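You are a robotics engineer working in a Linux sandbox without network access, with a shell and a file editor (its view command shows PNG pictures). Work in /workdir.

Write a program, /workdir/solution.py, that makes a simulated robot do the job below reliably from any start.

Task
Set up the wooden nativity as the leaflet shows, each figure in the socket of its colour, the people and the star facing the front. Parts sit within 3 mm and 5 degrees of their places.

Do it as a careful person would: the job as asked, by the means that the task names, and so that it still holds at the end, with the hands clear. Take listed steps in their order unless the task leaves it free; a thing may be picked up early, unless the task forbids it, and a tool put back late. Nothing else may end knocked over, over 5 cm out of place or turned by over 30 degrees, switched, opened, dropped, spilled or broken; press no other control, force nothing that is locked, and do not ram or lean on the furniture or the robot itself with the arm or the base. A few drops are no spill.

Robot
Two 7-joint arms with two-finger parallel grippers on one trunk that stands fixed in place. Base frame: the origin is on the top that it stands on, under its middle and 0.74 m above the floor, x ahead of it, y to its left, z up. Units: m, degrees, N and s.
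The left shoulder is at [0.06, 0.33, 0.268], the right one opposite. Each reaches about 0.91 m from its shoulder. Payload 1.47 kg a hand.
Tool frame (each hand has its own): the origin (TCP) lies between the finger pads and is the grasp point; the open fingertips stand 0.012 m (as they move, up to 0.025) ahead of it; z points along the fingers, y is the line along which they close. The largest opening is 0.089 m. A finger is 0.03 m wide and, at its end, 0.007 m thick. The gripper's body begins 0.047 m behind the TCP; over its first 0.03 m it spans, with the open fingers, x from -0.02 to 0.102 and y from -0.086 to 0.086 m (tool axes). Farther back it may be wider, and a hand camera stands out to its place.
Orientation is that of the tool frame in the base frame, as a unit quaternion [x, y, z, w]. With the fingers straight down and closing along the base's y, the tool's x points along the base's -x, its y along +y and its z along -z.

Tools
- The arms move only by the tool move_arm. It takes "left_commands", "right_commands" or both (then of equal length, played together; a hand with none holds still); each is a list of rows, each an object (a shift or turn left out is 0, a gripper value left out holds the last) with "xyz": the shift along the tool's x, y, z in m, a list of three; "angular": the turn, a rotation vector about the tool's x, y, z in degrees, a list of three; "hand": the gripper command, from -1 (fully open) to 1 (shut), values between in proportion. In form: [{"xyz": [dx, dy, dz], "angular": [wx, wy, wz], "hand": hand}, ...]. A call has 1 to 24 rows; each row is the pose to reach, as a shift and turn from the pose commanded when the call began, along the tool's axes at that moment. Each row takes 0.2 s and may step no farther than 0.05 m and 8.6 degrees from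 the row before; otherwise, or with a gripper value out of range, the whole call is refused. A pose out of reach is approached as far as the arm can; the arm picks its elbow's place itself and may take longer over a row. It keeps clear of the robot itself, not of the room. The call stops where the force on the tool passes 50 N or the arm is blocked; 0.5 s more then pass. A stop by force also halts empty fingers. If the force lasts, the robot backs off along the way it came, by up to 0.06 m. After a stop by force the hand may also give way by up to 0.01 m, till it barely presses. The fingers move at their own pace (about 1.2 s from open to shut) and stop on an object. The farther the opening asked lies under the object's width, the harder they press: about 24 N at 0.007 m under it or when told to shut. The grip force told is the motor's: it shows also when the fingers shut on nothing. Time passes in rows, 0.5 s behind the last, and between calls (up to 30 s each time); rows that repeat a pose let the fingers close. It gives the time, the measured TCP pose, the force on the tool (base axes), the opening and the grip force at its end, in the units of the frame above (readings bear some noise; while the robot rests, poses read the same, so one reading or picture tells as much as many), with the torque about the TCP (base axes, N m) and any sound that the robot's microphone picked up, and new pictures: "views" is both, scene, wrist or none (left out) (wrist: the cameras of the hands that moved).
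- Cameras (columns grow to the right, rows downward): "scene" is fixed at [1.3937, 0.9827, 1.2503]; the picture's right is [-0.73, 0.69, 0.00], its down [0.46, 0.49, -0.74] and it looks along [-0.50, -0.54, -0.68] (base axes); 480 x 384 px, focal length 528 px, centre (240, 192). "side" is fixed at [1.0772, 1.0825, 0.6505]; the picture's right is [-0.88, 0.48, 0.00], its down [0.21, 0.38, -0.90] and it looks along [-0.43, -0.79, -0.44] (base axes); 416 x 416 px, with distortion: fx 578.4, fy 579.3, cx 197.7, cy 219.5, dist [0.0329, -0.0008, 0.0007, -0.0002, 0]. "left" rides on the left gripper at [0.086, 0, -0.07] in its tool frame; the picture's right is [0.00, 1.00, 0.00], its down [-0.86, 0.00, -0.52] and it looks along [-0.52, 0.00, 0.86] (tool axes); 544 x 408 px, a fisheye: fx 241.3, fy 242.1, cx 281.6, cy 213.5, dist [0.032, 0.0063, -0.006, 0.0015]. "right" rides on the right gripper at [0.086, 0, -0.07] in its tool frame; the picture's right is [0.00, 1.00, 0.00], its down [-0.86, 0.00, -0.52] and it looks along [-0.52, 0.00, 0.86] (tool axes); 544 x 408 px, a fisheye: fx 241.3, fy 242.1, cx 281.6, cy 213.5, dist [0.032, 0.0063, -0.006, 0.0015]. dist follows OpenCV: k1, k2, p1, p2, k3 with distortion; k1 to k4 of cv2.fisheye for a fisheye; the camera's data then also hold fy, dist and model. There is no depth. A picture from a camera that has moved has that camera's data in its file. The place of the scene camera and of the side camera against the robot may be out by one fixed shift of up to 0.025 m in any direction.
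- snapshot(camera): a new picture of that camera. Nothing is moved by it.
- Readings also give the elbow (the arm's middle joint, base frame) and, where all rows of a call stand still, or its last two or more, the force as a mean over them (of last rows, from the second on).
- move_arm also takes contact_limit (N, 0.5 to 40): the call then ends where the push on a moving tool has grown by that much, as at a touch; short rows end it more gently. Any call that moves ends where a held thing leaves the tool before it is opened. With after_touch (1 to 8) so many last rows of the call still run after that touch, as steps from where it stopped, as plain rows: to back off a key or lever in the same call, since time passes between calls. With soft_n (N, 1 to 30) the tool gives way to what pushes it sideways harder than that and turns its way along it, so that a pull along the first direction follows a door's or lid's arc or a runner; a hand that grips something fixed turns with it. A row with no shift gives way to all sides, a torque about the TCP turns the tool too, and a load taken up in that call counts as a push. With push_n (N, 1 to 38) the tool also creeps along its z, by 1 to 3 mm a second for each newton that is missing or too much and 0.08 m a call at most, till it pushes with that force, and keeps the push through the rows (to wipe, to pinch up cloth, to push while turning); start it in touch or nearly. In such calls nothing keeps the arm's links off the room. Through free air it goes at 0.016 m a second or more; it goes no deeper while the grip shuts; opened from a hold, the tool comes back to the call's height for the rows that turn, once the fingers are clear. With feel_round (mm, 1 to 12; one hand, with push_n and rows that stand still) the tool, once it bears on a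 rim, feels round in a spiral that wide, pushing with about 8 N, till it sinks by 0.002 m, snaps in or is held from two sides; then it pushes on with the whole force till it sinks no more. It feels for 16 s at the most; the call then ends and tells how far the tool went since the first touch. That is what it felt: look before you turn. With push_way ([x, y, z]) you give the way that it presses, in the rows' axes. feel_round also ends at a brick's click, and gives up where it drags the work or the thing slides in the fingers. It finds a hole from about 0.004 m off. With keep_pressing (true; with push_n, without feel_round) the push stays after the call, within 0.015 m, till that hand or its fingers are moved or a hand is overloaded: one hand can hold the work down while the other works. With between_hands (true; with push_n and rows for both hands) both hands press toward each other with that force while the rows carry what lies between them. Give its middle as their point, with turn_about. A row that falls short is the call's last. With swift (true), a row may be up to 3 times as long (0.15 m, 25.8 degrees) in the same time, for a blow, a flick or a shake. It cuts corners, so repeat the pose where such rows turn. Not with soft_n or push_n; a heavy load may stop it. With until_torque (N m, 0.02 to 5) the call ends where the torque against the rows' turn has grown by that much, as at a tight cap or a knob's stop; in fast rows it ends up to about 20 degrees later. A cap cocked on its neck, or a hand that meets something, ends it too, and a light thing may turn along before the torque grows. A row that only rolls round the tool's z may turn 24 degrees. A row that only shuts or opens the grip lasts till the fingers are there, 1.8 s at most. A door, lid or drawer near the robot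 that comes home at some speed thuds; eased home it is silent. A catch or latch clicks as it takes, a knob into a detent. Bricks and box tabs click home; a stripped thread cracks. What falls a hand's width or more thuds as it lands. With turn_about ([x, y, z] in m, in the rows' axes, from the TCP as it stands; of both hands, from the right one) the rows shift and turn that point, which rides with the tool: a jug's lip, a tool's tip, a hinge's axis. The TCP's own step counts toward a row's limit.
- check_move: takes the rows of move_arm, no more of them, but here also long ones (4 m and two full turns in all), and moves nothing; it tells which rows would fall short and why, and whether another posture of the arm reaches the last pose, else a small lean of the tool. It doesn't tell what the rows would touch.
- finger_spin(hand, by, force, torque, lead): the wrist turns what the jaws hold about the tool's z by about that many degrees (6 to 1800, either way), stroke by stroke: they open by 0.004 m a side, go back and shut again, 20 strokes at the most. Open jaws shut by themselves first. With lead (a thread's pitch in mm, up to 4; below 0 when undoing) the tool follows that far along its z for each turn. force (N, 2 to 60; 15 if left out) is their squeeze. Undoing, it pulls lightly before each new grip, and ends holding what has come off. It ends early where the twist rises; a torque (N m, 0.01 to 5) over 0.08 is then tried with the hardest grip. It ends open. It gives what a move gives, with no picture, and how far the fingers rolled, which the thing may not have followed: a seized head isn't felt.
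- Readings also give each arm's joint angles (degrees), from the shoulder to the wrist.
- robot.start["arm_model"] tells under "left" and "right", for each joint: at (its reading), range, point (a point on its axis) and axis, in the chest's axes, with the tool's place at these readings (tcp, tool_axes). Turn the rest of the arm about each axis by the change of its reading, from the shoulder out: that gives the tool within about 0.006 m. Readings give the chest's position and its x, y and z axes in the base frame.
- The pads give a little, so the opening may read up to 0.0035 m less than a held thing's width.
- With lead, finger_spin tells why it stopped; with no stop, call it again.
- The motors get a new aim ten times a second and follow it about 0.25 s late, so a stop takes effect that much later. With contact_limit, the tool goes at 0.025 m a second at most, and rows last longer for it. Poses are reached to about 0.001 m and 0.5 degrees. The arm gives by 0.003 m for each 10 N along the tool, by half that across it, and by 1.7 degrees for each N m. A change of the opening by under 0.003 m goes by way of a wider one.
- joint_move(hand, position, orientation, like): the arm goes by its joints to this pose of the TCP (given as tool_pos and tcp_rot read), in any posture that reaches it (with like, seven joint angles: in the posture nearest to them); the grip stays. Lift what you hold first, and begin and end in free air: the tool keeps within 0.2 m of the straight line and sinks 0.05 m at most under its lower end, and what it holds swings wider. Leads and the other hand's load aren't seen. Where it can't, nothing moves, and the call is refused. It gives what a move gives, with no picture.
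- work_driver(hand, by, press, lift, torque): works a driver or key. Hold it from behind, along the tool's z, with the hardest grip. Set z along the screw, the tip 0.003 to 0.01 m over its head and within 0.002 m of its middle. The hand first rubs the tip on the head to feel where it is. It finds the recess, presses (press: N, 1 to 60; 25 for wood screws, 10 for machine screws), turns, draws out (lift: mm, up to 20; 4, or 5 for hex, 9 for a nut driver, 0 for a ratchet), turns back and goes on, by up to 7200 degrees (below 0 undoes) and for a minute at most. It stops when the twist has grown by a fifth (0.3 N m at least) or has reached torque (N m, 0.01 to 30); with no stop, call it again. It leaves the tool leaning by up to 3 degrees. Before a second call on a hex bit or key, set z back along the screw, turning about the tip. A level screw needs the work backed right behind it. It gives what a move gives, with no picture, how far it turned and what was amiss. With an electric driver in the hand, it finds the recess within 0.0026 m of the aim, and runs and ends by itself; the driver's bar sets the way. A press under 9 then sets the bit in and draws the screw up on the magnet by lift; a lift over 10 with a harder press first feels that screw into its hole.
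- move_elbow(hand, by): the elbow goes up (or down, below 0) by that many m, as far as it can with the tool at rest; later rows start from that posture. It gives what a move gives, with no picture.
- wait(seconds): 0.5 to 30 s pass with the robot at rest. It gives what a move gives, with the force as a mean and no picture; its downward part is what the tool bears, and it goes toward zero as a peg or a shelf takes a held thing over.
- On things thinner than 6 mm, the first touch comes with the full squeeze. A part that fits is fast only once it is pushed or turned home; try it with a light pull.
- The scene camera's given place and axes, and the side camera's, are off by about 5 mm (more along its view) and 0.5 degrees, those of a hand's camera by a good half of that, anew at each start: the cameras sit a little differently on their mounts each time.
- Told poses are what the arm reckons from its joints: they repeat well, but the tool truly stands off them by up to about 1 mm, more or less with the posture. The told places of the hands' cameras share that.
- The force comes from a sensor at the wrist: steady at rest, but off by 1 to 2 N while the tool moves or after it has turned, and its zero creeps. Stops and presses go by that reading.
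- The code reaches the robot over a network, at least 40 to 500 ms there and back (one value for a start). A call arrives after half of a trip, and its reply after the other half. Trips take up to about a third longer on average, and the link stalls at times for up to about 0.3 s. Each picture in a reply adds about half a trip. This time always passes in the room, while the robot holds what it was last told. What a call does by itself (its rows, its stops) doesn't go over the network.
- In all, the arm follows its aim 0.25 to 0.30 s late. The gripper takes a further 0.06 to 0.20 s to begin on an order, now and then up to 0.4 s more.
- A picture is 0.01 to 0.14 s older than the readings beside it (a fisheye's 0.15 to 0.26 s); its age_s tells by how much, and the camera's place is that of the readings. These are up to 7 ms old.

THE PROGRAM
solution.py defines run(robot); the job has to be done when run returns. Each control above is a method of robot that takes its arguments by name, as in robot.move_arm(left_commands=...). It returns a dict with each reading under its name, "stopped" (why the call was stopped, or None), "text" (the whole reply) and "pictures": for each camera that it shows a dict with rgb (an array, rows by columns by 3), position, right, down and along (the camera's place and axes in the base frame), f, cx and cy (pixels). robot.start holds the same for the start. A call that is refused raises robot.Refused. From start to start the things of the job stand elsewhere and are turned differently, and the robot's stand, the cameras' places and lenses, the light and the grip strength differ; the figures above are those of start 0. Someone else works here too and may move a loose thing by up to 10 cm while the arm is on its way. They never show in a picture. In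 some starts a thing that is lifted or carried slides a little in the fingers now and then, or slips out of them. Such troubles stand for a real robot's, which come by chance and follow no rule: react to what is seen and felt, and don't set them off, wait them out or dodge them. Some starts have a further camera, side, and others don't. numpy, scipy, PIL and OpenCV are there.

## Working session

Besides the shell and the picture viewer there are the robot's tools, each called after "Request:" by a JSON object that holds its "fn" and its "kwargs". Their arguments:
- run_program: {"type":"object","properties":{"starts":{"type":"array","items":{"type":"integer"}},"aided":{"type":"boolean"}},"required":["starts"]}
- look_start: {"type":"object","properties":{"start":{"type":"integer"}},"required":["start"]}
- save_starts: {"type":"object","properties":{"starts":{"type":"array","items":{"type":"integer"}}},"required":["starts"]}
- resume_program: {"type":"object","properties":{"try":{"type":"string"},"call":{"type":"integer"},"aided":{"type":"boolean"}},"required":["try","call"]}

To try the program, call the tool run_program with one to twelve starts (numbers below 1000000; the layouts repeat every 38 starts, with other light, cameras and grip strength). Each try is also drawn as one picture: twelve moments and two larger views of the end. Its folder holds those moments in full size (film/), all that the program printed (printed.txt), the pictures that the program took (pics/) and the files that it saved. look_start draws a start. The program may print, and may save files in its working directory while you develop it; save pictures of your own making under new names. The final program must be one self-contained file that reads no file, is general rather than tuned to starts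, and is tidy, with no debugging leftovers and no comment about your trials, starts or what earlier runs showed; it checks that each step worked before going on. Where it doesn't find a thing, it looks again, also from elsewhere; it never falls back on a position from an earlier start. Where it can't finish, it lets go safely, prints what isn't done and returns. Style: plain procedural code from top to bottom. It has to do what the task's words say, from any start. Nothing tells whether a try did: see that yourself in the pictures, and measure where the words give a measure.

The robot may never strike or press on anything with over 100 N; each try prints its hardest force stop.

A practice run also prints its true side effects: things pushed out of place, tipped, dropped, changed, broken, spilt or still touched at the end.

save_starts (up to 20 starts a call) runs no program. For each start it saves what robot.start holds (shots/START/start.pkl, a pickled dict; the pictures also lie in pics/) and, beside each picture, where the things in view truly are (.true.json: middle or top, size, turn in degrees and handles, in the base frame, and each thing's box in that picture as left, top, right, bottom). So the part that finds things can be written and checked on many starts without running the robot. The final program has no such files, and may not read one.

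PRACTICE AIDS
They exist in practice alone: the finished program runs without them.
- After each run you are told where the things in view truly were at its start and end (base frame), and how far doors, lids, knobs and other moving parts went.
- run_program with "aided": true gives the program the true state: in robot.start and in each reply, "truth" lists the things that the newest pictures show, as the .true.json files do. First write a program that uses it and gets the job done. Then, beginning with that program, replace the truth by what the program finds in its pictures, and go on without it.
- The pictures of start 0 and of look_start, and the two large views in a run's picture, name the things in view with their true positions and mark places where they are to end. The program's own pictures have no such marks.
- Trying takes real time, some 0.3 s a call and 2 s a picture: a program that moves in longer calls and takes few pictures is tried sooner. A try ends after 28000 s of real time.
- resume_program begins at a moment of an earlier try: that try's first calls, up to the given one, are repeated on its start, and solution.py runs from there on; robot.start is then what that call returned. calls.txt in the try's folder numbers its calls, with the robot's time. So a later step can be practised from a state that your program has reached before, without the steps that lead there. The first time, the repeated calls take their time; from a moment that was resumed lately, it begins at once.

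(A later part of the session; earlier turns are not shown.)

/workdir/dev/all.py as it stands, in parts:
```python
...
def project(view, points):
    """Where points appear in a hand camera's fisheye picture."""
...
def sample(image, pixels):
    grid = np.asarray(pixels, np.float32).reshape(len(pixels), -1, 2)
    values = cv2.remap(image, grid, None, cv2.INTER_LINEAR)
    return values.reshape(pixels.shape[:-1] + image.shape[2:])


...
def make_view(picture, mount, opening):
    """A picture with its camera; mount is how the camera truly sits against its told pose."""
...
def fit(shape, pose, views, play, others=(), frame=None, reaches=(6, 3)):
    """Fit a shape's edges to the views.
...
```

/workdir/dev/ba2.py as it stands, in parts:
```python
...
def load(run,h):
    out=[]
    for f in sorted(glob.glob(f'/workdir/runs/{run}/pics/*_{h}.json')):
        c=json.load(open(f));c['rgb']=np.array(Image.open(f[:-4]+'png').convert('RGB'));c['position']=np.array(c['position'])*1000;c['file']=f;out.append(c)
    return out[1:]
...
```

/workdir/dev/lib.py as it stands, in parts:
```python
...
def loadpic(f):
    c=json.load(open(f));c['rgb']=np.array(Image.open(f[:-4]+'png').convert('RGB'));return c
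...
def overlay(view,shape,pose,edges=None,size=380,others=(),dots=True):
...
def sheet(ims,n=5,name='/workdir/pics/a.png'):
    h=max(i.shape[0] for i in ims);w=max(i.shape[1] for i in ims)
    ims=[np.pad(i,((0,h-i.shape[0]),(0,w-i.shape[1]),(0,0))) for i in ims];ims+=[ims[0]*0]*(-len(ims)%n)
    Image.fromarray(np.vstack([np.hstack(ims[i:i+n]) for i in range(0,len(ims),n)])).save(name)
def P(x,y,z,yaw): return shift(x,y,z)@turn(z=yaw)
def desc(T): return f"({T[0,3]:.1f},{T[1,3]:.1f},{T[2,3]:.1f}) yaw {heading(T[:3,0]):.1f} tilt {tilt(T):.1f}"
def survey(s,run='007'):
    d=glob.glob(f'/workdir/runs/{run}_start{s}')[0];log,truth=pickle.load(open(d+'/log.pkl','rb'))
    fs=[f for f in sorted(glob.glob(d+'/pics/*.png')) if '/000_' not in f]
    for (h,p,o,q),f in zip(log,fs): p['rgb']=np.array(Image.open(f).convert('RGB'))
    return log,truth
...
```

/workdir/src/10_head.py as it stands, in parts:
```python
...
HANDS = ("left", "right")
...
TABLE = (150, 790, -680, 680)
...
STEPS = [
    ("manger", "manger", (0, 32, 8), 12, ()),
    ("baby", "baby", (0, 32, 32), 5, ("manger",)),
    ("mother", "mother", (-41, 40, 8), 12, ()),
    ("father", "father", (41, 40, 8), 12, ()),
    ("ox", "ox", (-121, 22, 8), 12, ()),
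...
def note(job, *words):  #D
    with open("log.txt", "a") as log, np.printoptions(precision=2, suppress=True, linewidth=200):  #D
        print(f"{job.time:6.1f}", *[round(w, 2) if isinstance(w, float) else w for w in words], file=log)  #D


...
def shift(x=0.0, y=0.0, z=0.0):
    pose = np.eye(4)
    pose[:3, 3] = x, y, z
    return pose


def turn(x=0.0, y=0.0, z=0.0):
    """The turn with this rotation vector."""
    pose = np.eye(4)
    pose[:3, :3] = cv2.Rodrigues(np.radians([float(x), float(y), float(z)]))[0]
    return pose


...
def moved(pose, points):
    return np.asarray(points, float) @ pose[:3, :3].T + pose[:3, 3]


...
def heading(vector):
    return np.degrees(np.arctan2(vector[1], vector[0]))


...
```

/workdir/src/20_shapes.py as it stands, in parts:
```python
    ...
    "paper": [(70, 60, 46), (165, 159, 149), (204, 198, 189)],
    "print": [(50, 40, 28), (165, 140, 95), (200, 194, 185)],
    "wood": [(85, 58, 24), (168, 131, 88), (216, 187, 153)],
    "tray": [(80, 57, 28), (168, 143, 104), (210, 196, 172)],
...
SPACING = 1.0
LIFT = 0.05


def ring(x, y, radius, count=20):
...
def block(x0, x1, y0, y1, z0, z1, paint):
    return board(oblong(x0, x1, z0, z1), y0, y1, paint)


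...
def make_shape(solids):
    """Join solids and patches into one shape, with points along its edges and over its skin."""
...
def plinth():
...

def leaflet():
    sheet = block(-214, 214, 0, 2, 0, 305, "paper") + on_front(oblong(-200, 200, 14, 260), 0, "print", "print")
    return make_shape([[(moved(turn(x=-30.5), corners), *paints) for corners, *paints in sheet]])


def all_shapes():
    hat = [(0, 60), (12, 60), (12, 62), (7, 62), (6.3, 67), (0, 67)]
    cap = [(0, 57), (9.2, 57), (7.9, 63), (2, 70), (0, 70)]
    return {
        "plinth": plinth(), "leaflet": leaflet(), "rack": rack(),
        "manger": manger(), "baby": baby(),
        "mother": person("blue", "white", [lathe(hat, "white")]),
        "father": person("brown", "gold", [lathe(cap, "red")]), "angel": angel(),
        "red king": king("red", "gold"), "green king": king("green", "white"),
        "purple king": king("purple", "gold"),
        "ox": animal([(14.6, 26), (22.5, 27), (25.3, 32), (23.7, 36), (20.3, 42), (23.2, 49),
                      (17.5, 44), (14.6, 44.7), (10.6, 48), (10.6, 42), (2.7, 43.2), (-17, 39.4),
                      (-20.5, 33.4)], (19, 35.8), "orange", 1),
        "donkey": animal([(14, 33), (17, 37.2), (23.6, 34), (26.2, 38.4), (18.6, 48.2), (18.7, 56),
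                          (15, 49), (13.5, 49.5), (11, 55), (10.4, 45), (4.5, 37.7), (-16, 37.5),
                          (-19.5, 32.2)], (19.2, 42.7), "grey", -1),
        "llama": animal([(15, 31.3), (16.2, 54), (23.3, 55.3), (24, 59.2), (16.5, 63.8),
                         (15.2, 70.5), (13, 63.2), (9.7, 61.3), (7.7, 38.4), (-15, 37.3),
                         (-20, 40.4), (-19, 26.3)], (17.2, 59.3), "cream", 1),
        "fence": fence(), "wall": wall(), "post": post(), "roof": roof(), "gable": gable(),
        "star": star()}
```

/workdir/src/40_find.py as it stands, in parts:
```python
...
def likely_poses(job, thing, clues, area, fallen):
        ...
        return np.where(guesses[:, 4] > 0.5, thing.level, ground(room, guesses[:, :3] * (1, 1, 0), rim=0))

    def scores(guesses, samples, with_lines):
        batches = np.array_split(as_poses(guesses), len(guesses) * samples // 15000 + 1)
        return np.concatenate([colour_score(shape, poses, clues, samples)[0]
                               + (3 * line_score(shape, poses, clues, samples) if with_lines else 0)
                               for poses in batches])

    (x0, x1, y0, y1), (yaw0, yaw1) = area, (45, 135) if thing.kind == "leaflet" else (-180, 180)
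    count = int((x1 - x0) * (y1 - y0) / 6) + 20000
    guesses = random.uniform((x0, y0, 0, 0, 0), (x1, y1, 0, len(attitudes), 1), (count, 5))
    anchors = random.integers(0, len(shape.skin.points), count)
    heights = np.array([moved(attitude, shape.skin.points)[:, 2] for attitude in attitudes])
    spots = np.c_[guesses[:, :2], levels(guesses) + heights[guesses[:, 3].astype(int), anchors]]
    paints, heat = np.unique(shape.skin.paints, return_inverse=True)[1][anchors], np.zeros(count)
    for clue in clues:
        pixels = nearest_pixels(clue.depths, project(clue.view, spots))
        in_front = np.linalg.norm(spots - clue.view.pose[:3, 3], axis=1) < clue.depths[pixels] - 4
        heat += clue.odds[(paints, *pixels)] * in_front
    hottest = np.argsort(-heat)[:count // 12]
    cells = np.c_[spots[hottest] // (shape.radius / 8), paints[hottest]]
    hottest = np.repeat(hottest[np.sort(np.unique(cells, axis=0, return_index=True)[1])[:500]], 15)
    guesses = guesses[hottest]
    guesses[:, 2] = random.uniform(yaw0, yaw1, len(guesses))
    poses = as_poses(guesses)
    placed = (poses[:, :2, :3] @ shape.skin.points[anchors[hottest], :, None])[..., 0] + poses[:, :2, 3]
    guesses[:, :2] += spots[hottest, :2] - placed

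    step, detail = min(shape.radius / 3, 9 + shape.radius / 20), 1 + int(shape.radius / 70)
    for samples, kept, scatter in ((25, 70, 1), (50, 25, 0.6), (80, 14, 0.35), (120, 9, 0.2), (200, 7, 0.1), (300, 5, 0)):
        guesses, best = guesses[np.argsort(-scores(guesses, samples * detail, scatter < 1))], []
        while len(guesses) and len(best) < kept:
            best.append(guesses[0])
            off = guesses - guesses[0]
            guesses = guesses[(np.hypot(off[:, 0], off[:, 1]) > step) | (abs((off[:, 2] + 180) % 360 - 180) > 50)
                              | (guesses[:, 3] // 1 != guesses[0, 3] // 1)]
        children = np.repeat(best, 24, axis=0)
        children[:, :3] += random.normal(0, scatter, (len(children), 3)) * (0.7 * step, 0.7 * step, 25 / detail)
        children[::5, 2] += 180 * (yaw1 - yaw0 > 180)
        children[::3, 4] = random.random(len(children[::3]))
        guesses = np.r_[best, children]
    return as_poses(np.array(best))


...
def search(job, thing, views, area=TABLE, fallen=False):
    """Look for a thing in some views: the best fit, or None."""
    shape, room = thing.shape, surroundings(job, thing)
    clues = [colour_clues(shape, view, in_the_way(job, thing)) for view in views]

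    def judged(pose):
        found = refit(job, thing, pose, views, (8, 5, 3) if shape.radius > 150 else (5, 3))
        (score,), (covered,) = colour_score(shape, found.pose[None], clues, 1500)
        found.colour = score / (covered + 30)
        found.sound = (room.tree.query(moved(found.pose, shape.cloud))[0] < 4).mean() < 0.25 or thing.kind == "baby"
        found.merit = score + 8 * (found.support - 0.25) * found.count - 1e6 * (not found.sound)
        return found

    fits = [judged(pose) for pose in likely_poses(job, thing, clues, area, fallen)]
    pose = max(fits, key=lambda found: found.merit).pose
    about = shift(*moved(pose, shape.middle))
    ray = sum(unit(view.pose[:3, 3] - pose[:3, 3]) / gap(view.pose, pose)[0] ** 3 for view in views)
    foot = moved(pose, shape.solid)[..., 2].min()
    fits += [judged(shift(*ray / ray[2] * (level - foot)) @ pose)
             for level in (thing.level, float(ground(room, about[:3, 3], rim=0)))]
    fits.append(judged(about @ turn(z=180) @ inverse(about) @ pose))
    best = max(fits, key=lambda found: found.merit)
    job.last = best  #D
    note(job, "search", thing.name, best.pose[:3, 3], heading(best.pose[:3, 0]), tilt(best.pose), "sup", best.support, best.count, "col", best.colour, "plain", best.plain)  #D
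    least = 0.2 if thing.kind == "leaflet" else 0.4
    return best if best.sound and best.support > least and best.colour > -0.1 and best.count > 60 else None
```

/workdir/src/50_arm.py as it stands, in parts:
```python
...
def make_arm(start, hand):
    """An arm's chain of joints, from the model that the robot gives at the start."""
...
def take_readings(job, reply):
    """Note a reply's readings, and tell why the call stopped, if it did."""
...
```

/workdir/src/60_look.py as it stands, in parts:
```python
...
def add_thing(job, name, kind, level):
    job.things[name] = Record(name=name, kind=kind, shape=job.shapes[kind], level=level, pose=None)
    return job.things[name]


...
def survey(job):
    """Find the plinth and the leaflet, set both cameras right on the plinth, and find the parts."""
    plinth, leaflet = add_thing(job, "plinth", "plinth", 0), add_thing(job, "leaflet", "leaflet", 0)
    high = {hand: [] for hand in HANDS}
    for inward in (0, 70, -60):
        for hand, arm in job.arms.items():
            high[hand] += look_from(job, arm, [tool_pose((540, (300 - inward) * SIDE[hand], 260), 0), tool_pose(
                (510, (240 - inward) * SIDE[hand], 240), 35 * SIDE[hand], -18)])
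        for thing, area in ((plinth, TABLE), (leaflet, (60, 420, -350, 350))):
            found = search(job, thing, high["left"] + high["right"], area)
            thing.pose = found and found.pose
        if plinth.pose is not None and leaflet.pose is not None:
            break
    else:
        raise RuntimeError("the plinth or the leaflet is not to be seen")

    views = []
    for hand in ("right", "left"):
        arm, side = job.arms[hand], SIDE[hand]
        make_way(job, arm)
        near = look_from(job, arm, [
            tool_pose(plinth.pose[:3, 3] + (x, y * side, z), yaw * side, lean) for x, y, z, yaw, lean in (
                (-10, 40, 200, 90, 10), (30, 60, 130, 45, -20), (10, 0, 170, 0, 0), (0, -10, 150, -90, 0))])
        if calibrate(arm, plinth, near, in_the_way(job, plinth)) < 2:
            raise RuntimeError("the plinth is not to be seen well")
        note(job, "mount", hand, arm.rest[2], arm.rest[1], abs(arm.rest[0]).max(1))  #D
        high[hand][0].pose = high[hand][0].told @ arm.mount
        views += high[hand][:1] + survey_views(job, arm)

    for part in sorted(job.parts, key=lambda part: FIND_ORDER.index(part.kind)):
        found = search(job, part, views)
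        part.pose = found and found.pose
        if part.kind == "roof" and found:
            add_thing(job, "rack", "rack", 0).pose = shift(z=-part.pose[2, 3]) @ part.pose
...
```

Request:
{"fn": "run_program", "kwargs": {"starts": [0,1,2,3,20,10,26,7]}}

```text
start 0: the program ran to its end; ended at 70 s after 46 calls; force stops 0; side effects: none; picture: runs/008_start0/film.png
truly, at the start (base frame, m): nativity plinth middle [0.513, 0.065, 0.01], turned 90.0 degrees; painted back wall middle [0.428, -0.267, 0.057], turned 90.0 degrees; little fence middle [0.478, -0.317, 0.036], turned 90.0 degrees; stable post middle [0.453, -0.377, 0.066], turned 90.0 degrees; little fence middle [0.478, -0.217, 0.036], turned 90.0 degrees; stable post middle [0.452, -0.157, 0.066], turned 90.0 degrees; straw roof middle [0.615, -0.266, 0.031], turned 90.0 degrees; flowered gable middle [0.351, -0.26, 0.027], turned -81.0 degrees; gilt star middle [0.509, -0.151, 0.03], turned -59.0 degrees; mother figure middle [0.513, 0.37, 0.042], turned 90.0 degrees; father figure middle [0.462, 0.459, 0.042], turned 113.0 degrees; angel figure middle [0.452, 0.295, 0.042], turned 90.0 degrees; red king figure middle [0.529, 0.444, 0.042], turned 87.0 degrees; green king figure middle [0.453, 0.37, 0.042], turned 90.0 degrees; purple king figure middle [0.513, 0.295, 0.042], turned 90.0 degrees; llama figure middle [0.573, 0.447, 0.044], turned 90.0 degrees
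truly, at the end (base frame, m): nativity plinth middle [0.513, 0.065, 0.01], turned 90.0 degrees; painted back wall middle [0.428, -0.267, 0.057], turned 90.0 degrees; little fence middle [0.478, -0.317, 0.036], turned 90.0 degrees; stable post middle [0.453, -0.377, 0.066], turned 90.0 degrees; little fence middle [0.478, -0.217, 0.036], turned 90.0 degrees; stable post middle [0.452, -0.157, 0.066], turned 90.0 degrees; straw roof middle [0.615, -0.266, 0.031], turned 90.0 degrees; flowered gable middle [0.351, -0.26, 0.027], turned -81.0 degrees; gilt star middle [0.509, -0.151, 0.03], turned -59.0 degrees; mother figure middle [0.513, 0.37, 0.042], turned 90.0 degrees; father figure middle [0.462, 0.459, 0.042], turned 113.0 degrees; angel figure middle [0.452, 0.295, 0.042], turned 90.0 degrees; red king figure middle [0.529, 0.444, 0.042], turned 87.0 degrees; green king figure middle [0.453, 0.37, 0.042], turned 90.0 degrees; purple king figure middle [0.513, 0.295, 0.042], turned 90.0 degrees; llama figure middle [0.573, 0.447, 0.044], turned 90.0 degrees

start 1: the program ran to its end; ended at 59 s after 46 calls; force stops 0; side effects: none; picture: runs/008_start1/film.png
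truly, at the start (base frame, m): nativity plinth middle [0.536, 0.042, 0.01], turned -178.0 degrees; painted back wall middle [0.431, -0.255, 0.057], turned 90.0 degrees; little fence middle [0.481, -0.305, 0.036], turned 90.0 degrees; stable post middle [0.455, -0.365, 0.066], turned 90.0 degrees; little fence middle [0.481, -0.205, 0.036], turned 90.0 degrees; stable post middle [0.455, -0.145, 0.066], turned 90.0 degrees; straw roof middle [0.618, -0.255, 0.031], turned 90.0 degrees; flowered gable middle [0.71, -0.261, 0.027], turned -100.0 degrees; gilt star middle [0.531, -0.155, 0.03], turned 90.0 degrees; mother figure middle [0.505, 0.369, 0.042], turned 90.0 degrees; father figure middle [0.445, 0.444, 0.042], turned 90.0 degrees; angel figure middle [0.445, 0.294, 0.042], turned 90.0 degrees; red king figure middle [0.505, 0.444, 0.042], turned 90.0 degrees; green king figure middle [0.445, 0.369, 0.042], turned 90.0 degrees; purple king figure middle [0.506, 0.294, 0.042], turned 90.0 degrees; llama figure middle [0.565, 0.446, 0.044], turned 90.0 degrees
truly, at the end (base frame, m): nativity plinth middle [0.536, 0.042, 0.01], turned -178.0 degrees; painted back wall middle [0.431, -0.255, 0.057], turned 90.0 degrees; little fence middle [0.481, -0.305, 0.036], turned 90.0 degrees; stable post middle [0.455, -0.365, 0.066], turned 90.0 degrees; little fence middle [0.481, -0.205, 0.036], turned 90.0 degrees; stable post middle [0.455, -0.145, 0.066], turned 90.0 degrees; straw roof middle [0.618, -0.255, 0.031], turned 90.0 degrees; flowered gable middle [0.71, -0.261, 0.027], turned -100.0 degrees; gilt star middle [0.531, -0.155, 0.03], turned 90.0 degrees; mother figure middle [0.505, 0.369, 0.042], turned 90.0 degrees; father figure middle [0.445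, 0.444, 0.042], turned 90.0 degrees; angel figure middle [0.445, 0.294, 0.042], turned 90.0 degrees; red king figure middle [0.505, 0.444, 0.042], turned 90.0 degrees; green king figure middle [0.445, 0.369, 0.042], turned 90.0 degrees; purple king figure middle [0.506, 0.294, 0.042], turned 90.0 degrees; llama figure middle [0.565, 0.446, 0.044], turned 90.0 degrees

start 2: the program ran to its end; ended at 72 s after 46 calls; force stops 0; side effects: none; picture: runs/008_start2/film.png
truly, at the start (base frame, m): nativity plinth middle [0.463, 0.015, 0.01], turned 90.0 degrees; painted back wall middle [0.378, -0.312, 0.057], turned 93.0 degrees; little fence middle [0.431, -0.36, 0.036], turned 93.0 degrees; stable post middle [0.408, -0.421, 0.066], turned 93.0 degrees; little fence middle [0.426, -0.26, 0.036], turned 93.0 degrees; stable post middle [0.396, -0.201, 0.066], turned 93.0 degrees; straw roof middle [0.565, -0.302, 0.031], turned 93.0 degrees; flowered gable middle [0.665, -0.222, 0.027], turned -93.0 degrees; gilt star middle [0.473, -0.207, 0.03], turned 93.0 degrees; mother figure middle [0.463, 0.32, 0.042], turned 90.0 degrees; father figure middle [0.403, 0.395, 0.042], turned 90.0 degrees; angel figure middle [0.402, 0.245, 0.042], turned 90.0 degrees; red king figure middle [0.476, 0.38, 0.042], turned -77.0 degrees; green king figure middle [0.403, 0.32, 0.042], turned 90.0 degrees; purple king figure middle [0.463, 0.245, 0.042], turned 90.0 degrees; llama figure middle [0.523, 0.397, 0.044], turned 90.0 degrees
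truly, at the end (base frame, m): nativity plinth middle [0.463, 0.015, 0.01], turned 90.0 degrees; painted back wall middle [0.378, -0.312, 0.057], turned 93.0 degrees; little fence middle [0.431, -0.36, 0.036], turned 93.0 degrees; stable post middle [0.408, -0.421, 0.066], turned 93.0 degrees; little fence middle [0.426, -0.26, 0.036], turned 93.0 degrees; stable post middle [0.396, -0.201, 0.066], turned 93.0 degrees; straw roof middle [0.565, -0.302, 0.031], turned 93.0 degrees; flowered gable middle [0.665, -0.222, 0.027], turned -93.0 degrees; gilt star middle [0.473, -0.207, 0.03], turned 93.0 degrees; mother figure middle [0.463, 0.32, 0.042], turned 90.0 degrees; father figure middle [0.403, 0.395, 0.042], turned 90.0 degrees; angel figure middle [0.402, 0.245, 0.042], turned 90.0 degrees; red king figure middle [0.476, 0.38, 0.042], turned -77.0 degrees; green king figure middle [0.403, 0.32, 0.042], turned 90.0 degrees; purple king figure middle [0.463, 0.245, 0.042], turned 90.0 degrees; llama figure middle [0.523, 0.397, 0.044], turned 90.0 degrees

start 3: the program ran to its end; ended at 64 s after 46 calls; force stops 0; side effects: none; picture: runs/008_start3/film.png
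truly, at the start (base frame, m): nativity plinth middle [0.513, 0.015, 0.01], turned 90.0 degrees; painted back wall middle [0.431, -0.305, 0.057], turned 90.0 degrees; little fence middle [0.481, -0.355, 0.036], turned 90.0 degrees; stable post middle [0.455, -0.415, 0.066], turned 90.0 degrees; little fence middle [0.481, -0.255, 0.036], turned 90.0 degrees; stable post middle [0.455, -0.195, 0.066], turned 90.0 degrees; straw roof middle [0.618, -0.305, 0.031], turned 90.0 degrees; flowered gable middle [0.531, -0.335, 0.035], turned 90.0 degrees; gilt star middle [0.531, -0.205, 0.03], turned 90.0 degrees; mother figure middle [0.513, 0.32, 0.042], turned 90.0 degrees; father figure middle [0.453, 0.395, 0.042], turned 90.0 degrees; angel figure middle [0.452, 0.245, 0.042], turned 90.0 degrees; red king figure middle [0.533, 0.397, 0.042], turned -48.0 degrees; green king figure middle [0.453, 0.32, 0.042], turned 90.0 degrees; purple king figure middle [0.513, 0.245, 0.042], turned 90.0 degrees; llama figure middle [0.573, 0.397, 0.044], turned 90.0 degrees
truly, at the end (base frame, m): nativity plinth middle [0.513, 0.015, 0.01], turned 90.0 degrees; painted back wall middle [0.431, -0.305, 0.057], turned 90.0 degrees; little fence middle [0.481, -0.355, 0.036], turned 90.0 degrees; stable post middle [0.455, -0.415, 0.066], turned 90.0 degrees; little fence middle [0.481, -0.255, 0.036], turned 90.0 degrees; stable post middle [0.455, -0.195, 0.066], turned 90.0 degrees; straw roof middle [0.618, -0.305, 0.031], turned 90.0 degrees; flowered gable middle [0.531, -0.335, 0.035], turned 90.0 degrees; gilt star middle [0.531, -0.205, 0.03], turned 90.0 degrees; mother figure middle [0.513, 0.32, 0.042], turned 90.0 degrees; father figure middle [0.453, 0.395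, 0.042], turned 90.0 degrees; angel figure middle [0.452, 0.245, 0.042], turned 90.0 degrees; red king figure middle [0.533, 0.397, 0.042], turned -48.0 degrees; green king figure middle [0.453, 0.32, 0.042], turned 90.0 degrees; purple king figure middle [0.513, 0.245, 0.042], turned 90.0 degrees; llama figure middle [0.573, 0.397, 0.044], turned 90.0 degrees

start 20: the program ran to its end; ended at 60 s after 46 calls; force stops 0; side effects: none; picture: runs/008_start20/film.png
truly, at the start (base frame, m): nativity plinth middle [0.54, 0.02, 0.01], turned -6.0 degrees; painted back wall middle [0.44, -0.262, 0.057], turned 92.0 degrees; little fence middle [0.492, -0.31, 0.036], turned 92.0 degrees; stable post middle [0.469, -0.371, 0.066], turned 92.0 degrees; little fence middle [0.488, -0.21, 0.036], turned 92.0 degrees; stable post middle [0.46, -0.151, 0.066], turned 92.0 degrees; straw roof middle [0.627, -0.254, 0.031], turned 92.0 degrees; flowered gable middle [0.258, -0.343, 0.027], turned 148.0 degrees; gilt star middle [0.518, -0.146, 0.03], turned -30.0 degrees; mother figure middle [0.513, 0.37, 0.042], turned 90.0 degrees; father figure middle [0.453, 0.445, 0.042], turned 90.0 degrees; angel figure middle [0.452, 0.295, 0.042], turned 90.0 degrees; red king figure middle [0.513, 0.445, 0.042], turned 90.0 degrees; green king figure middle [0.453, 0.37, 0.042], turned 90.0 degrees; purple king figure middle [0.513, 0.295, 0.042], turned 90.0 degrees; llama figure middle [0.573, 0.447, 0.044], turned 90.0 degrees
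truly, at the end (base frame, m): nativity plinth middle [0.54, 0.02, 0.01], turned -6.0 degrees; painted back wall middle [0.44, -0.262, 0.057], turned 92.0 degrees; little fence middle [0.492, -0.31, 0.036], turned 92.0 degrees; stable post middle [0.469, -0.371, 0.066], turned 92.0 degrees; little fence middle [0.488, -0.21, 0.036], turned 92.0 degrees; stable post middle [0.46, -0.151, 0.066], turned 92.0 degrees; straw roof middle [0.627, -0.254, 0.031], turned 92.0 degrees; flowered gable middle [0.258, -0.343, 0.027], turned 148.0 degrees; gilt star middle [0.518, -0.146, 0.03], turned -30.0 degrees; mother figure middle [0.513, 0.37, 0.042], turned 90.0 degrees; father figure middle [0.453, 0.445, 0.042], turned 90.0 degrees; angel figure middle [0.452, 0.295, 0.042], turned 90.0 degrees; red king figure middle [0.513, 0.445, 0.042], turned 90.0 degrees; green king figure middle [0.453, 0.37, 0.042], turned 90.0 degrees; purple king figure middle [0.513, 0.295, 0.042], turned 90.0 degrees; llama figure middle [0.573, 0.447, 0.044], turned 90.0 degrees

start 10: the program crashed; ended at 40 s after 24 calls; force stops 0; side effects: none; picture: runs/008_start10/film.png
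truly, at the start (base frame, m): nativity plinth middle [0.572, -0.018, 0.01], turned 180.0 degrees; painted back wall middle [0.431, -0.255, 0.057], turned 90.0 degrees; little fence middle [0.481, -0.305, 0.036], turned 90.0 degrees; stable post middle [0.455, -0.365, 0.066], turned 90.0 degrees; little fence middle [0.481, -0.205, 0.036], turned 90.0 degrees; stable post middle [0.455, -0.145, 0.066], turned 90.0 degrees; straw roof middle [0.618, -0.255, 0.031], turned 90.0 degrees; flowered gable middle [0.419, -0.478, 0.027], turned 43.0 degrees; gilt star middle [0.531, -0.155, 0.03], turned 90.0 degrees; mother figure middle [0.513, 0.37, 0.042], turned 90.0 degrees; father figure middle [0.453, 0.445, 0.042], turned 90.0 degrees; angel figure middle [0.452, 0.295, 0.042], turned 90.0 degrees; red king figure middle [0.513, 0.445, 0.042], turned 90.0 degrees; green king figure middle [0.453, 0.37, 0.042], turned 90.0 degrees; purple king figure middle [0.513, 0.295, 0.042], turned 90.0 degrees; llama figure middle [0.573, 0.447, 0.044], turned 90.0 degrees
truly, at the end (base frame, m): nativity plinth middle [0.572, -0.018, 0.01], turned 180.0 degrees; painted back wall middle [0.431, -0.255, 0.057], turned 90.0 degrees; little fence middle [0.481, -0.305, 0.036], turned 90.0 degrees; stable post middle [0.455, -0.365, 0.066], turned 90.0 degrees; little fence middle [0.481, -0.205, 0.036], turned 90.0 degrees; stable post middle [0.455, -0.145, 0.066], turned 90.0 degrees; straw roof middle [0.618, -0.255, 0.031], turned 90.0 degrees; flowered gable middle [0.419, -0.478, 0.027], turned 43.0 degrees; gilt star middle [0.531, -0.155, 0.03], turned 90.0 degrees; mother figure middle [0.513, 0.37, 0.042], turned 90.0 degrees; father figure middle [0.453, 0.445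, 0.042], turned 90.0 degrees; angel figure middle [0.452, 0.295, 0.042], turned 90.0 degrees; red king figure middle [0.513, 0.445, 0.042], turned 90.0 degrees; green king figure middle [0.453, 0.37, 0.042], turned 90.0 degrees; purple king figure middle [0.513, 0.295, 0.042], turned 90.0 degrees; llama figure middle [0.573, 0.447, 0.044], turned 90.0 degrees
Traceback (most recent call last):
  File "solution.py", line 1705, in run
    survey(job)
    ~~~~~~^^^^^
  File "solution.py", line 1264, in survey
    raise RuntimeError("the plinth or the leaflet is not to be seen")
RuntimeError: the plinth or the leaflet is not to be seen

start 26: the program ran to its end; ended at 62 s after 46 calls; force stops 0; side effects: none; picture: runs/008_start26/film.png
truly, at the start (base frame, m): nativity plinth middle [0.498, -0.043, 0.01], turned -3.0 degrees; painted back wall middle [0.381, -0.305, 0.057], turned 90.0 degrees; little fence middle [0.431, -0.355, 0.036], turned 90.0 degrees; stable post middle [0.405, -0.415, 0.066], turned 90.0 degrees; little fence middle [0.431, -0.255, 0.036], turned 90.0 degrees; stable post middle [0.405, -0.195, 0.066], turned 90.0 degrees; straw roof middle [0.568, -0.305, 0.031], turned 90.0 degrees; flowered gable middle [0.293, -0.32, 0.027], turned 67.0 degrees; gilt star middle [0.481, -0.205, 0.03], turned 90.0 degrees; mother figure middle [0.463, 0.32, 0.042], turned 90.0 degrees; father figure middle [0.403, 0.395, 0.042], turned 90.0 degrees; angel figure middle [0.402, 0.245, 0.042], turned 90.0 degrees; red king figure middle [0.463, 0.395, 0.042], turned 90.0 degrees; green king figure middle [0.403, 0.32, 0.042], turned 90.0 degrees; purple king figure middle [0.463, 0.245, 0.042], turned 90.0 degrees; llama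 figure middle [0.532, 0.409, 0.044], turned 30.0 degrees
truly, at the end (base frame, m): nativity plinth middle [0.498, -0.043, 0.01], turned -3.0 degrees; painted back wall middle [0.381, -0.305, 0.057], turned 90.0 degrees; little fence middle [0.431, -0.355, 0.036], turned 90.0 degrees; stable post middle [0.405, -0.415, 0.066], turned 90.0 degrees; little fence middle [0.431, -0.255, 0.036], turned 90.0 degrees; stable post middle [0.405, -0.195, 0.066], turned 90.0 degrees; straw roof middle [0.568, -0.305, 0.031], turned 90.0 degrees; flowered gable middle [0.293, -0.32, 0.027], turned 67.0 degrees; gilt star middle [0.481, -0.205, 0.03], turned 90.0 degrees; mother figure middle [0.463, 0.32, 0.042], turned 90.0 degrees; father figure middle [0.403, 0.395, 0.042], turned 90.0 degrees; angel figure middle [0.402, 0.245, 0.042], turned 90.0 degrees; red king figure middle [0.463, 0.395, 0.042], turned 90.0 degrees; green king figure middle [0.403, 0.32, 0.042], turned 90.0 degrees; purple king figure middle [0.463, 0.245, 0.042], turned 90.0 degrees; llama figure middle [0.532, 0.409, 0.044], turned 30.0 degrees

start 7: the program ran to its end; ended at 62 s after 46 calls; force stops 0; side effects: none; picture: runs/008_start7/film.png
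truly, at the start (base frame, m): nativity plinth middle [0.513, -0.035, 0.01], turned 90.0 degrees; painted back wall middle [0.441, -0.36, 0.057], turned 93.0 degrees; little fence middle [0.494, -0.407, 0.036], turned 93.0 degrees; stable post middle [0.471, -0.468, 0.066], turned 93.0 degrees; little fence middle [0.488, -0.307, 0.036], turned 93.0 degrees; stable post middle [0.459, -0.249, 0.066], turned 93.0 degrees; straw roof middle [0.628, -0.35, 0.031], turned 93.0 degrees; flowered gable middle [0.536, -0.427, 0.035], turned -85.0 degrees; gilt star middle [0.519, -0.262, 0.03], turned 177.0 degrees; mother figure middle [0.513, 0.27, 0.042], turned 90.0 degrees; father figure middle [0.453, 0.345, 0.042], turned 90.0 degrees; angel figure middle [0.452, 0.195, 0.042], turned 90.0 degrees; red king figure middle [0.513, 0.345, 0.042], turned 90.0 degrees; green king figure middle [0.453, 0.27, 0.042], turned 90.0 degrees; purple king figure middle [0.513, 0.195, 0.042], turned 90.0 degrees; llama figure middle [0.573, 0.347, 0.044], turned 90.0 degrees
truly, at the end (base frame, m): nativity plinth middle [0.513, -0.035, 0.01], turned 90.0 degrees; painted back wall middle [0.441, -0.36, 0.057], turned 93.0 degrees; little fence middle [0.494, -0.407, 0.036], turned 93.0 degrees; stable post middle [0.471, -0.468, 0.066], turned 93.0 degrees; little fence middle [0.488, -0.307, 0.036], turned 93.0 degrees; stable post middle [0.459, -0.249, 0.066], turned 93.0 degrees; straw roof middle [0.628, -0.35, 0.031], turned 93.0 degrees; flowered gable middle [0.536, -0.427, 0.035], turned -85.0 degrees; gilt star middle [0.519, -0.262, 0.03], turned 177.0 degrees; mother figure middle [0.513, 0.27, 0.042], turned 90.0 degrees; father figure middle [0.453, 0.345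, 0.042], turned 90.0 degrees; angel figure middle [0.452, 0.195, 0.042], turned 90.0 degrees; red king figure middle [0.513, 0.345, 0.042], turned 90.0 degrees; green king figure middle [0.453, 0.27, 0.042], turned 90.0 degrees; purple king figure middle [0.513, 0.195, 0.042], turned 90.0 degrees; llama figure middle [0.573, 0.347, 0.044], turned 90.0 degrees
```

```bash
cd /workdir; grep -h "leaflet\|plinth" runs/008_start10/log.txt; for s in 0 1 2 3 20 26 7; do echo "-- $s"; grep "leaflet\|mount\|red king\|father\|gable" runs/008_start$s/log.txt | cut -c1-170; done; cd dev; cat >> lib.py <<'E'
def runpics(run):
    fs=[f for f in sorted(glob.glob(f'/workdir/runs/{run}/pics/*.json')) if '/000_' not in f]
    return [(int(os.path.basename(f).split('_')[0]),'left' if 'left' in os.path.basename(f) else 'right',f) for f in fs]
def newjob(run=None,start=0):
    st=pickle.load(open(f'/workdir/shots/{start%38}/start.pkl','rb'))
    job=Record(robot=None,arms={h:make_arm(st,h) for h in HANDS},things={},parts=[],vacated=[],shapes=SH(),random=np.random.default_rng(0));take_readings(job,st)
    for name,kind,place,depth,under in STEPS:
        p=add_thing(job,name,kind,28 if kind=='roof' else 8);p.place,p.depth,p.under=place,depth,under;job.parts.append(p)
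    for n in('plinth','leaflet','rack'):add_thing(job,n,n,0)
    if run:
        poses,m=pickle.load(open(f'/workdir/runs/{run}/survey.pkl','rb'))
        for n,T in poses.items(): job.things[n].pose=T
        for h in HANDS: job.arms[h].mount=m[h]
    return job
SH=functools.cache(all_shapes)
E
python3 - <<'E'
from lib import *
import re
ims=[]
for s in (0,1,2,3,20,10,26,7):
    run=f'008_start{s}';l=[x for x in open(f'/workdir/runs/{run}/log.txt') if 'leaflet' in x][0]
    n=[float(x) for x in re.findall(r'-?\d+\.?\d*',l)];T=P(*n[1:5])
    for c,h,f in runpics(run)[1:4:2]:
        v=make_view(loadpic(f),np.eye(4),88.8);ims.append(overlay(v,SH()['leaflet'],T,size=340))
sheet(ims,4)
E
```

```text
  13.2 search plinth [574.95 -15.33   0.  ] 179.89 0.0 sup 0.7 1663.7 col 0.32 plain inf
  13.2 search leaflet [-109.18  387.25    1.02] -54.82 0.0 sup 0.19 148.9 col 0.63 plain inf
  24.4 search plinth [574.51 -15.49   0.  ] 179.88 0.0 sup 0.66 3612.05 col 0.34 plain inf
  24.4 search leaflet [-118.31  362.06    1.02] -48.84 0.0 sup 0.17 328.65 col 0.56 plain inf
  39.7 search plinth [574.43 -15.21   0.  ] 179.85 0.0 sup 0.65 5028.4 col 0.36 plain inf
  39.7 search leaflet [-103.13  391.09    1.02] -60.35 0.0 sup 0.17 504.0 col 0.47 plain inf
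-- 0
  12.9 search leaflet [ 15.38 476.15   1.02] 124.52 0.0 sup 0.34 261.1 col 0.16 plain inf
  29.6 mount right [ 4.2   2.87  1.07  0.23  0.18 -0.44  0.    0.   -0.  ] [np.float64(0.87), np.float64(0.88), np.float64(0.87), np.float64(0.87)] [1.04 0.97 0.97 1.05]
  57.0 mount left [ 0.35  0.66  2.36 -0.14 -0.05  0.54 -0.   -0.01  0.01] [np.float64(0.87), np.float64(0.89), np.float64(0.87), np.float64(0.87)] [0.56 0.55 0.67 0.41]
  69.7 search gable [ 350.47 -259.29   -0.  ] -80.81 0.0 sup 0.74 503.15 col 0.19 plain 13.24
  69.7 search red king [528.73 442.43   8.  ] 87.88 0.0 sup 0.61 652.3 col 1.33 plain 3.28
  69.7 search father [461.75 457.6    8.  ] 115.47 0.0 sup 0.62 482.85 col 1.33 plain 3.56
-- 1
  10.9 search leaflet [149.    34.33   1.02] 73.72 0.0 sup 0.34 373.9 col 0.26 plain inf
  25.6 mount right [ 2.22  2.23  2.71  0.07 -0.31  0.3  -0.01  0.   -0.03] [np.float64(0.89), np.float64(0.89), np.float64(0.89), np.float64(0.87)] [1.38 1.89 2.02 1.04]
  48.8 mount left [-0.93 -1.54 -1.09 -0.03 -0.14 -0.07  0.    0.01 -0.01] [np.float64(0.87), np.float64(0.87), np.float64(0.89), np.float64(0.88)] [0.82 1.06 0.56 1.43]
  59.3 search gable [ 709.6  -261.56    0.  ] -99.91 0.0 sup 0.73 896.45 col 0.34 plain 3.77
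  59.3 search red king [506.1  443.99   8.  ] 90.79 0.0 sup 0.59 646.55 col 1.27 plain 4.86
  59.3 search father [446.04 443.58   8.  ] 89.5 0.0 sup 0.61 534.15 col 1.67 plain 7.92
-- 2
  13.0 search leaflet [131.6   -9.8    1.02] 119.67 0.0 sup 0.32 353.1 col 0.19 plain inf
  30.3 mount right [-2.82  1.92 -1.06 -0.16 -0.09  0.24 -0.    0.   -0.  ] [np.float64(0.87), np.float64(0.87), np.float64(0.86), np.float64(0.87)] [0.69 1.03 0.55 0.44]
  58.1 mount left [-0.48  0.69 -3.16  0.24  0.11  0.28  0.   -0.    0.01] [np.float64(0.86), np.float64(0.88), np.float64(0.86), np.float64(0.87)] [0.37 0.83 0.38 0.22]
  71.5 search gable [ 665.02 -222.11   -0.  ] -93.32 0.0 sup 0.74 819.6 col 0.15 plain 2.56
  71.5 search red king [474.55 379.94   8.  ] -88.94 0.0 sup 0.57 503.3 col 1.46 plain 7.05
  71.5 search father [401.94 394.97   8.  ] 92.26 0.0 sup 0.62 527.25 col 1.63 plain 5.78
-- 3
  11.8 search leaflet [308.69 -71.03   1.02] 70.87 0.0 sup 0.46 567.8 col 0.1 plain inf
  27.5 mount right [-2.88  0.65  3.08  0.02  0.34 -0.49  0.    0.01  0.04] [np.float64(0.87), np.float64(0.87), np.float64(0.86), np.float64(0.87)] [3.61 1.46 1.38 0.75]
  52.8 mount left [-2.08  3.77  5.72 -0.14 -0.29  0.34 -0.01  0.01 -0.02] [np.float64(0.87), np.float64(0.88), np.float64(0.86), np.float64(0.87)] [0.74 2.24 3.06 0.91]
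  63.7 search gable [ 531.47 -335.21    8.  ] 90.28 0.0 sup 0.5 1455.45 col 0.09 plain 32.31
  63.7 search red king [532.67 396.51   8.  ] -132.58 0.0 sup 0.49 648.45 col 1.18 plain 2.7
  63.7 search father [452.33 394.86   8.  ] 92.5 0.0 sup 0.58 552.05 col 1.49 plain 5.29
-- 20
  11.3 search leaflet [173.47 106.6    1.02] 86.32 0.0 sup 0.35 446.95 col 0.24 plain inf
  26.4 mount right [ 1.9   1.84 -2.78  0.2   0.04  0.37  0.01 -0.   -0.01] [np.float64(0.87), np.float64(0.89), np.float64(0.87), np.float64(0.87)] [1.34 4.18 3.25 0.93]
  49.7 mount left [ 0.66  2.47  4.43 -0.01 -0.16  0.2  -0.01 -0.   -0.01] [np.float64(0.86), np.float64(0.89), np.float64(0.87), np.float64(0.88)] [1.34 1.06 1.95 1.91]
  60.1 search gable [ 258.07 -342.59    0.  ] 148.38 0.0 sup 0.62 773.95 col 0.05 plain 10.3
  60.1 search red king [513.03 444.61   8.  ] 91.44 0.0 sup 0.61 657.3 col 1.48 plain 3.87
  60.1 search father [453.1  444.41   8.  ] 88.87 0.0 sup 0.6 523.55 col 1.53 plain 7.85
-- 26
  11.9 search leaflet [118.47 183.94   1.02] 99.74 0.0 sup 0.32 402.65 col 0.13 plain inf
  26.9 mount right [ 0.31  2.18  4.35 -0.09  0.14 -0.56  0.39  0.12  0.01] [np.float64(0.88), np.float64(0.89), np.float64(0.88), np.float64(0.88)] [1.23 1.43 1.83 0.99]
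  50.0 mount left [ 1.17 -0.57  5.24  0.08 -0.09 -0.1  -0.01 -0.   -0.01] [np.float64(0.87), np.float64(0.89), np.float64(0.87), np.float64(0.88)] [0.81 0.62 0.81 1.23]
  61.7 search gable [ 291.73 -320.03   -0.  ] 66.93 0.0 sup 0.68 481.25 col 0.31 plain 20.68
  61.7 search red king [462.35 394.11   8.  ] 90.88 0.0 sup 0.54 592.1 col 1.22 plain 4.99
  61.7 search father [402.52 394.07   8.  ] 89.17 0.0 sup 0.57 558.65 col 1.39 plain 1.17
-- 7
  11.7 search leaflet [279.96 -28.     1.02] 83.76 0.0 sup 0.54 548.6 col 0.16 plain inf
  27.3 mount right [-3.45  1.22  0.22  0.    0.16 -0.1   0.01  0.01  0.01] [np.float64(0.88), np.float64(0.87), np.float64(0.88), np.float64(0.88)] [1.49 2.31 2.97 1.39]
  51.9 mount left [ 0.6  -2.19 -6.52 -0.08 -0.36  0.4  -0.01  0.02 -0.03] [np.float64(0.88), np.float64(0.89), np.float64(0.87), np.float64(0.88)] [0.65 2.31 1.34 1.23]
  62.0 search gable [ 536.67 -425.97    8.  ] -85.4 0.0 sup 0.63 1265.15 col 0.16 plain 41.32
  62.0 search red king [513.26 345.36   8.  ] 95.81 0.0 sup 0.51 543.7 col 0.98 plain 2.67
  62.0 search father [453.   345.74   8.  ] 91.05 0.0 sup 0.53 567.2 col 1.43 plain 0.67
```

View /workdir/pics/a.png

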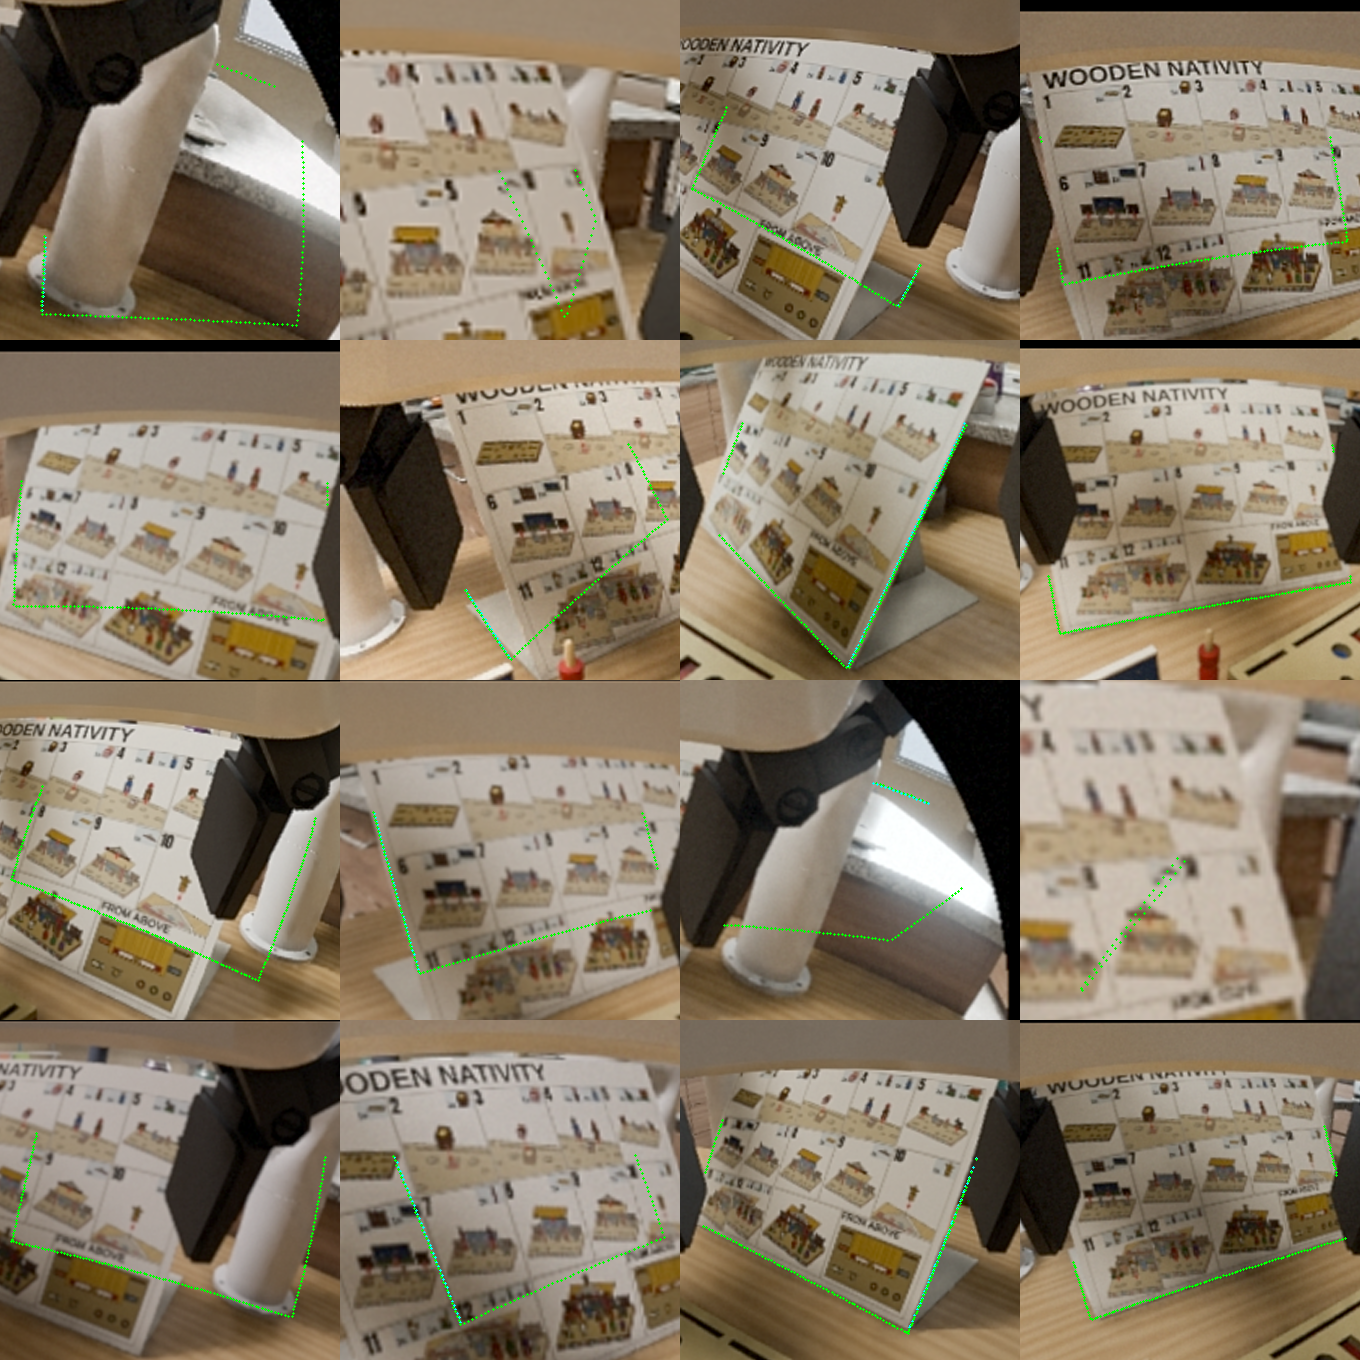

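```bash
cd /workdir && python3 - <<'E'
p='src/40_find.py';s=open(p).read()
s=s.replace('''    (x0, x1, y0, y1), (yaw0, yaw1) = area, (45, 135) if thing.kind == "leaflet" else (-180, 180)
''','''    x0, x1, y0, y1 = area
''').replace("random.uniform(yaw0, yaw1, len(guesses))","random.uniform(-180, 180, len(guesses))").replace("children[::5, 2] += 180 * (yaw1 - yaw0 > 180)","children[::5, 2] += 180")
s=s.replace('''    least = 0.2 if thing.kind == "leaflet" else 0.4
''','').replace("best.support > least and best.colour > -0.1","best.support > 0.4 and best.colour > 0.3 - best.support")
s=s.rstrip()+'''


def search_leaflet(shape, views):
    """Find the leaflet, which the arms must keep clear of, as the sloping sheet on whose print the views agree."""
    prints = []
    for view in views:
        shade = np.log(view.light.sum(2) + 0.01)
        fine, coarse = (cv2.GaussianBlur(shade * view.clear, (0, 0), blur)
                        / (cv2.GaussianBlur(view.clear.astype(np.float32), (0, 0), blur) + 1e-6) for blur in (2.5, 8))
        prints.append(np.tanh(6 * (fine - coarse)) * view.clear)
    sheet = moved(turn(x=-LEAFLET_LEAN), np.mgrid[-440:441:11, :1, 15:250:13].T[:, 0])

    def agreement(x, yaw):
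        pose = shift(x) @ turn(z=yaw)
        values = np.array([sample(image, project(view, moved(pose, sheet))) for view, image in zip(views, prints)])
        along = np.convolve((values.sum(0) ** 2 - (values ** 2).sum(0)).mean(0), np.ones(39) / 39, "same")
        return along.max() / len(views) ** 2, pose @ shift(sheet[0, along.argmax(), 0])

    score, pose = max((agreement(x, yaw) for x in range(140, 460, 7) for yaw in range(45, 136, 3)),
                      key=lambda guess: guess[0])
    fits = [fit(shape, pose @ shift(aside), views, (6, 6, 0, 0, 0, 2), reaches=(8, 5, 3)) for aside in (-20, 0, 20)]
    search_leaflet.info = score, pose, [f.support for f in fits]  #D
    return max(fits, key=lambda found: found.support).pose if score > 0.03 else None


'''
open(p,'w').write(s)
p='src/20_shapes.py';s=open(p).read()
i=s.index("def leaflet");j=s.index("def all_shapes")
s=s[:i]+'''def leaflet():
    sheet = block(-214, 214, 0, 2, 0, 305, "paper")
    return make_shape([[(moved(turn(x=-LEAFLET_LEAN), corners), *paints) for corners, *paints in sheet]])


'''+s[j:]
s=s.replace('''    "print": [(50, 40, 28), (165, 140, 95), (200, 194, 185)],\n''','').replace("LIFT = 0.05\n","LIFT = 0.05\nLEAFLET_LEAN = 30.5\n")
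open(p,'w').write(s)
p='src/60_look.py';s=open(p).read()
s=s.replace('''        for thing, area in ((plinth, TABLE), (leaflet, (60, 420, -350, 350))):
            found = search(job, thing, high["left"] + high["right"], area)
            thing.pose = found and found.pose
''','''        leaflet.pose = search_leaflet(leaflet.shape, high["left"] + high["right"])
        note(job, "leaflet", leaflet.pose is not None and (leaflet.pose[:3, 3], heading(leaflet.pose[:3, 0])), search_leaflet.info[0])  #D
        found = search(job, plinth, high["left"] + high["right"])
        plinth.pose = found and found.pose
''').replace("arm.rest[1], abs","np.array(arm.rest[1]), abs")
open(p,'w').write(s)
E
cd dev; python3 - <<'E'
from lib import *
ims=[]
for s in (0,1,2,3,20,10,26,7):
    run=f'008_start{s}';vs=[make_view(loadpic(f),np.eye(4),88.8) for c,h,f in runpics(run)[:4]];t=time.time()
    T=search_leaflet(SH()['leaflet'],vs);sc,p,su=search_leaflet.info;print(s,round(sc,3),desc(p),T is not None and desc(T),np.array(su),round(time.time()-t,1))
    ims+=[overlay(v,SH()['leaflet'],T,size=250) for v in vs[1::2]]
    if s!=10:
        f=f'/workdir/runs/{run}/survey.pkl';a,b=pickle.load(open(f,'rb'));a['leaflet']=T;pickle.dump((a,b),open(f,'wb'))
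sheet(ims,4)
E
```

```text
0 0.128 (285.3,33.0,0.0) yaw 93.0 tilt 0.0 (270.7,35.1,0.0) yaw 93.2 tilt 0.0 [0.49 0.59 0.49] 0.9
1 0.148 (301.0,0.0,0.0) yaw 78.0 tilt 0.0 (289.8,-6.7,0.0) yaw 79.2 tilt 0.0 [0.56 0.72 0.58] 0.7
2 0.122 (420.0,-77.0,0.0) yaw 90.0 tilt 0.0 (423.2,-50.0,-0.0) yaw 92.1 tilt 0.0 [0.27 0.26 0.27] 0.6
3 0.131 (319.2,-73.2,0.0) yaw 72.0 tilt 0.0 (305.0,-61.2,0.0) yaw 72.8 tilt 0.0 [0.43 0.51 0.52] 0.6
20 0.13 (324.3,43.9,0.0) yaw 87.0 tilt 0.0 (312.6,57.1,-0.0) yaw 87.4 tilt 0.0 [0.51 0.45 0.53] 0.6
10 0.125 (280.6,11.0,0.0) yaw 87.0 tilt 0.0 (275.2,10.0,0.0) yaw 88.5 tilt 0.0 [0.47 0.53 0.43] 0.6
26 0.131 (306.8,22.0,0.0) yaw 93.0 tilt 0.0 (288.1,3.9,0.0) yaw 91.7 tilt 0.0 [0.45 0.44 0.44] 0.6
7 0.143 (284.7,-21.9,0.0) yaw 84.0 tilt 0.0 (279.5,-27.5,0.0) yaw 83.6 tilt 0.0 [0.52 0.53 0.52] 0.7
```

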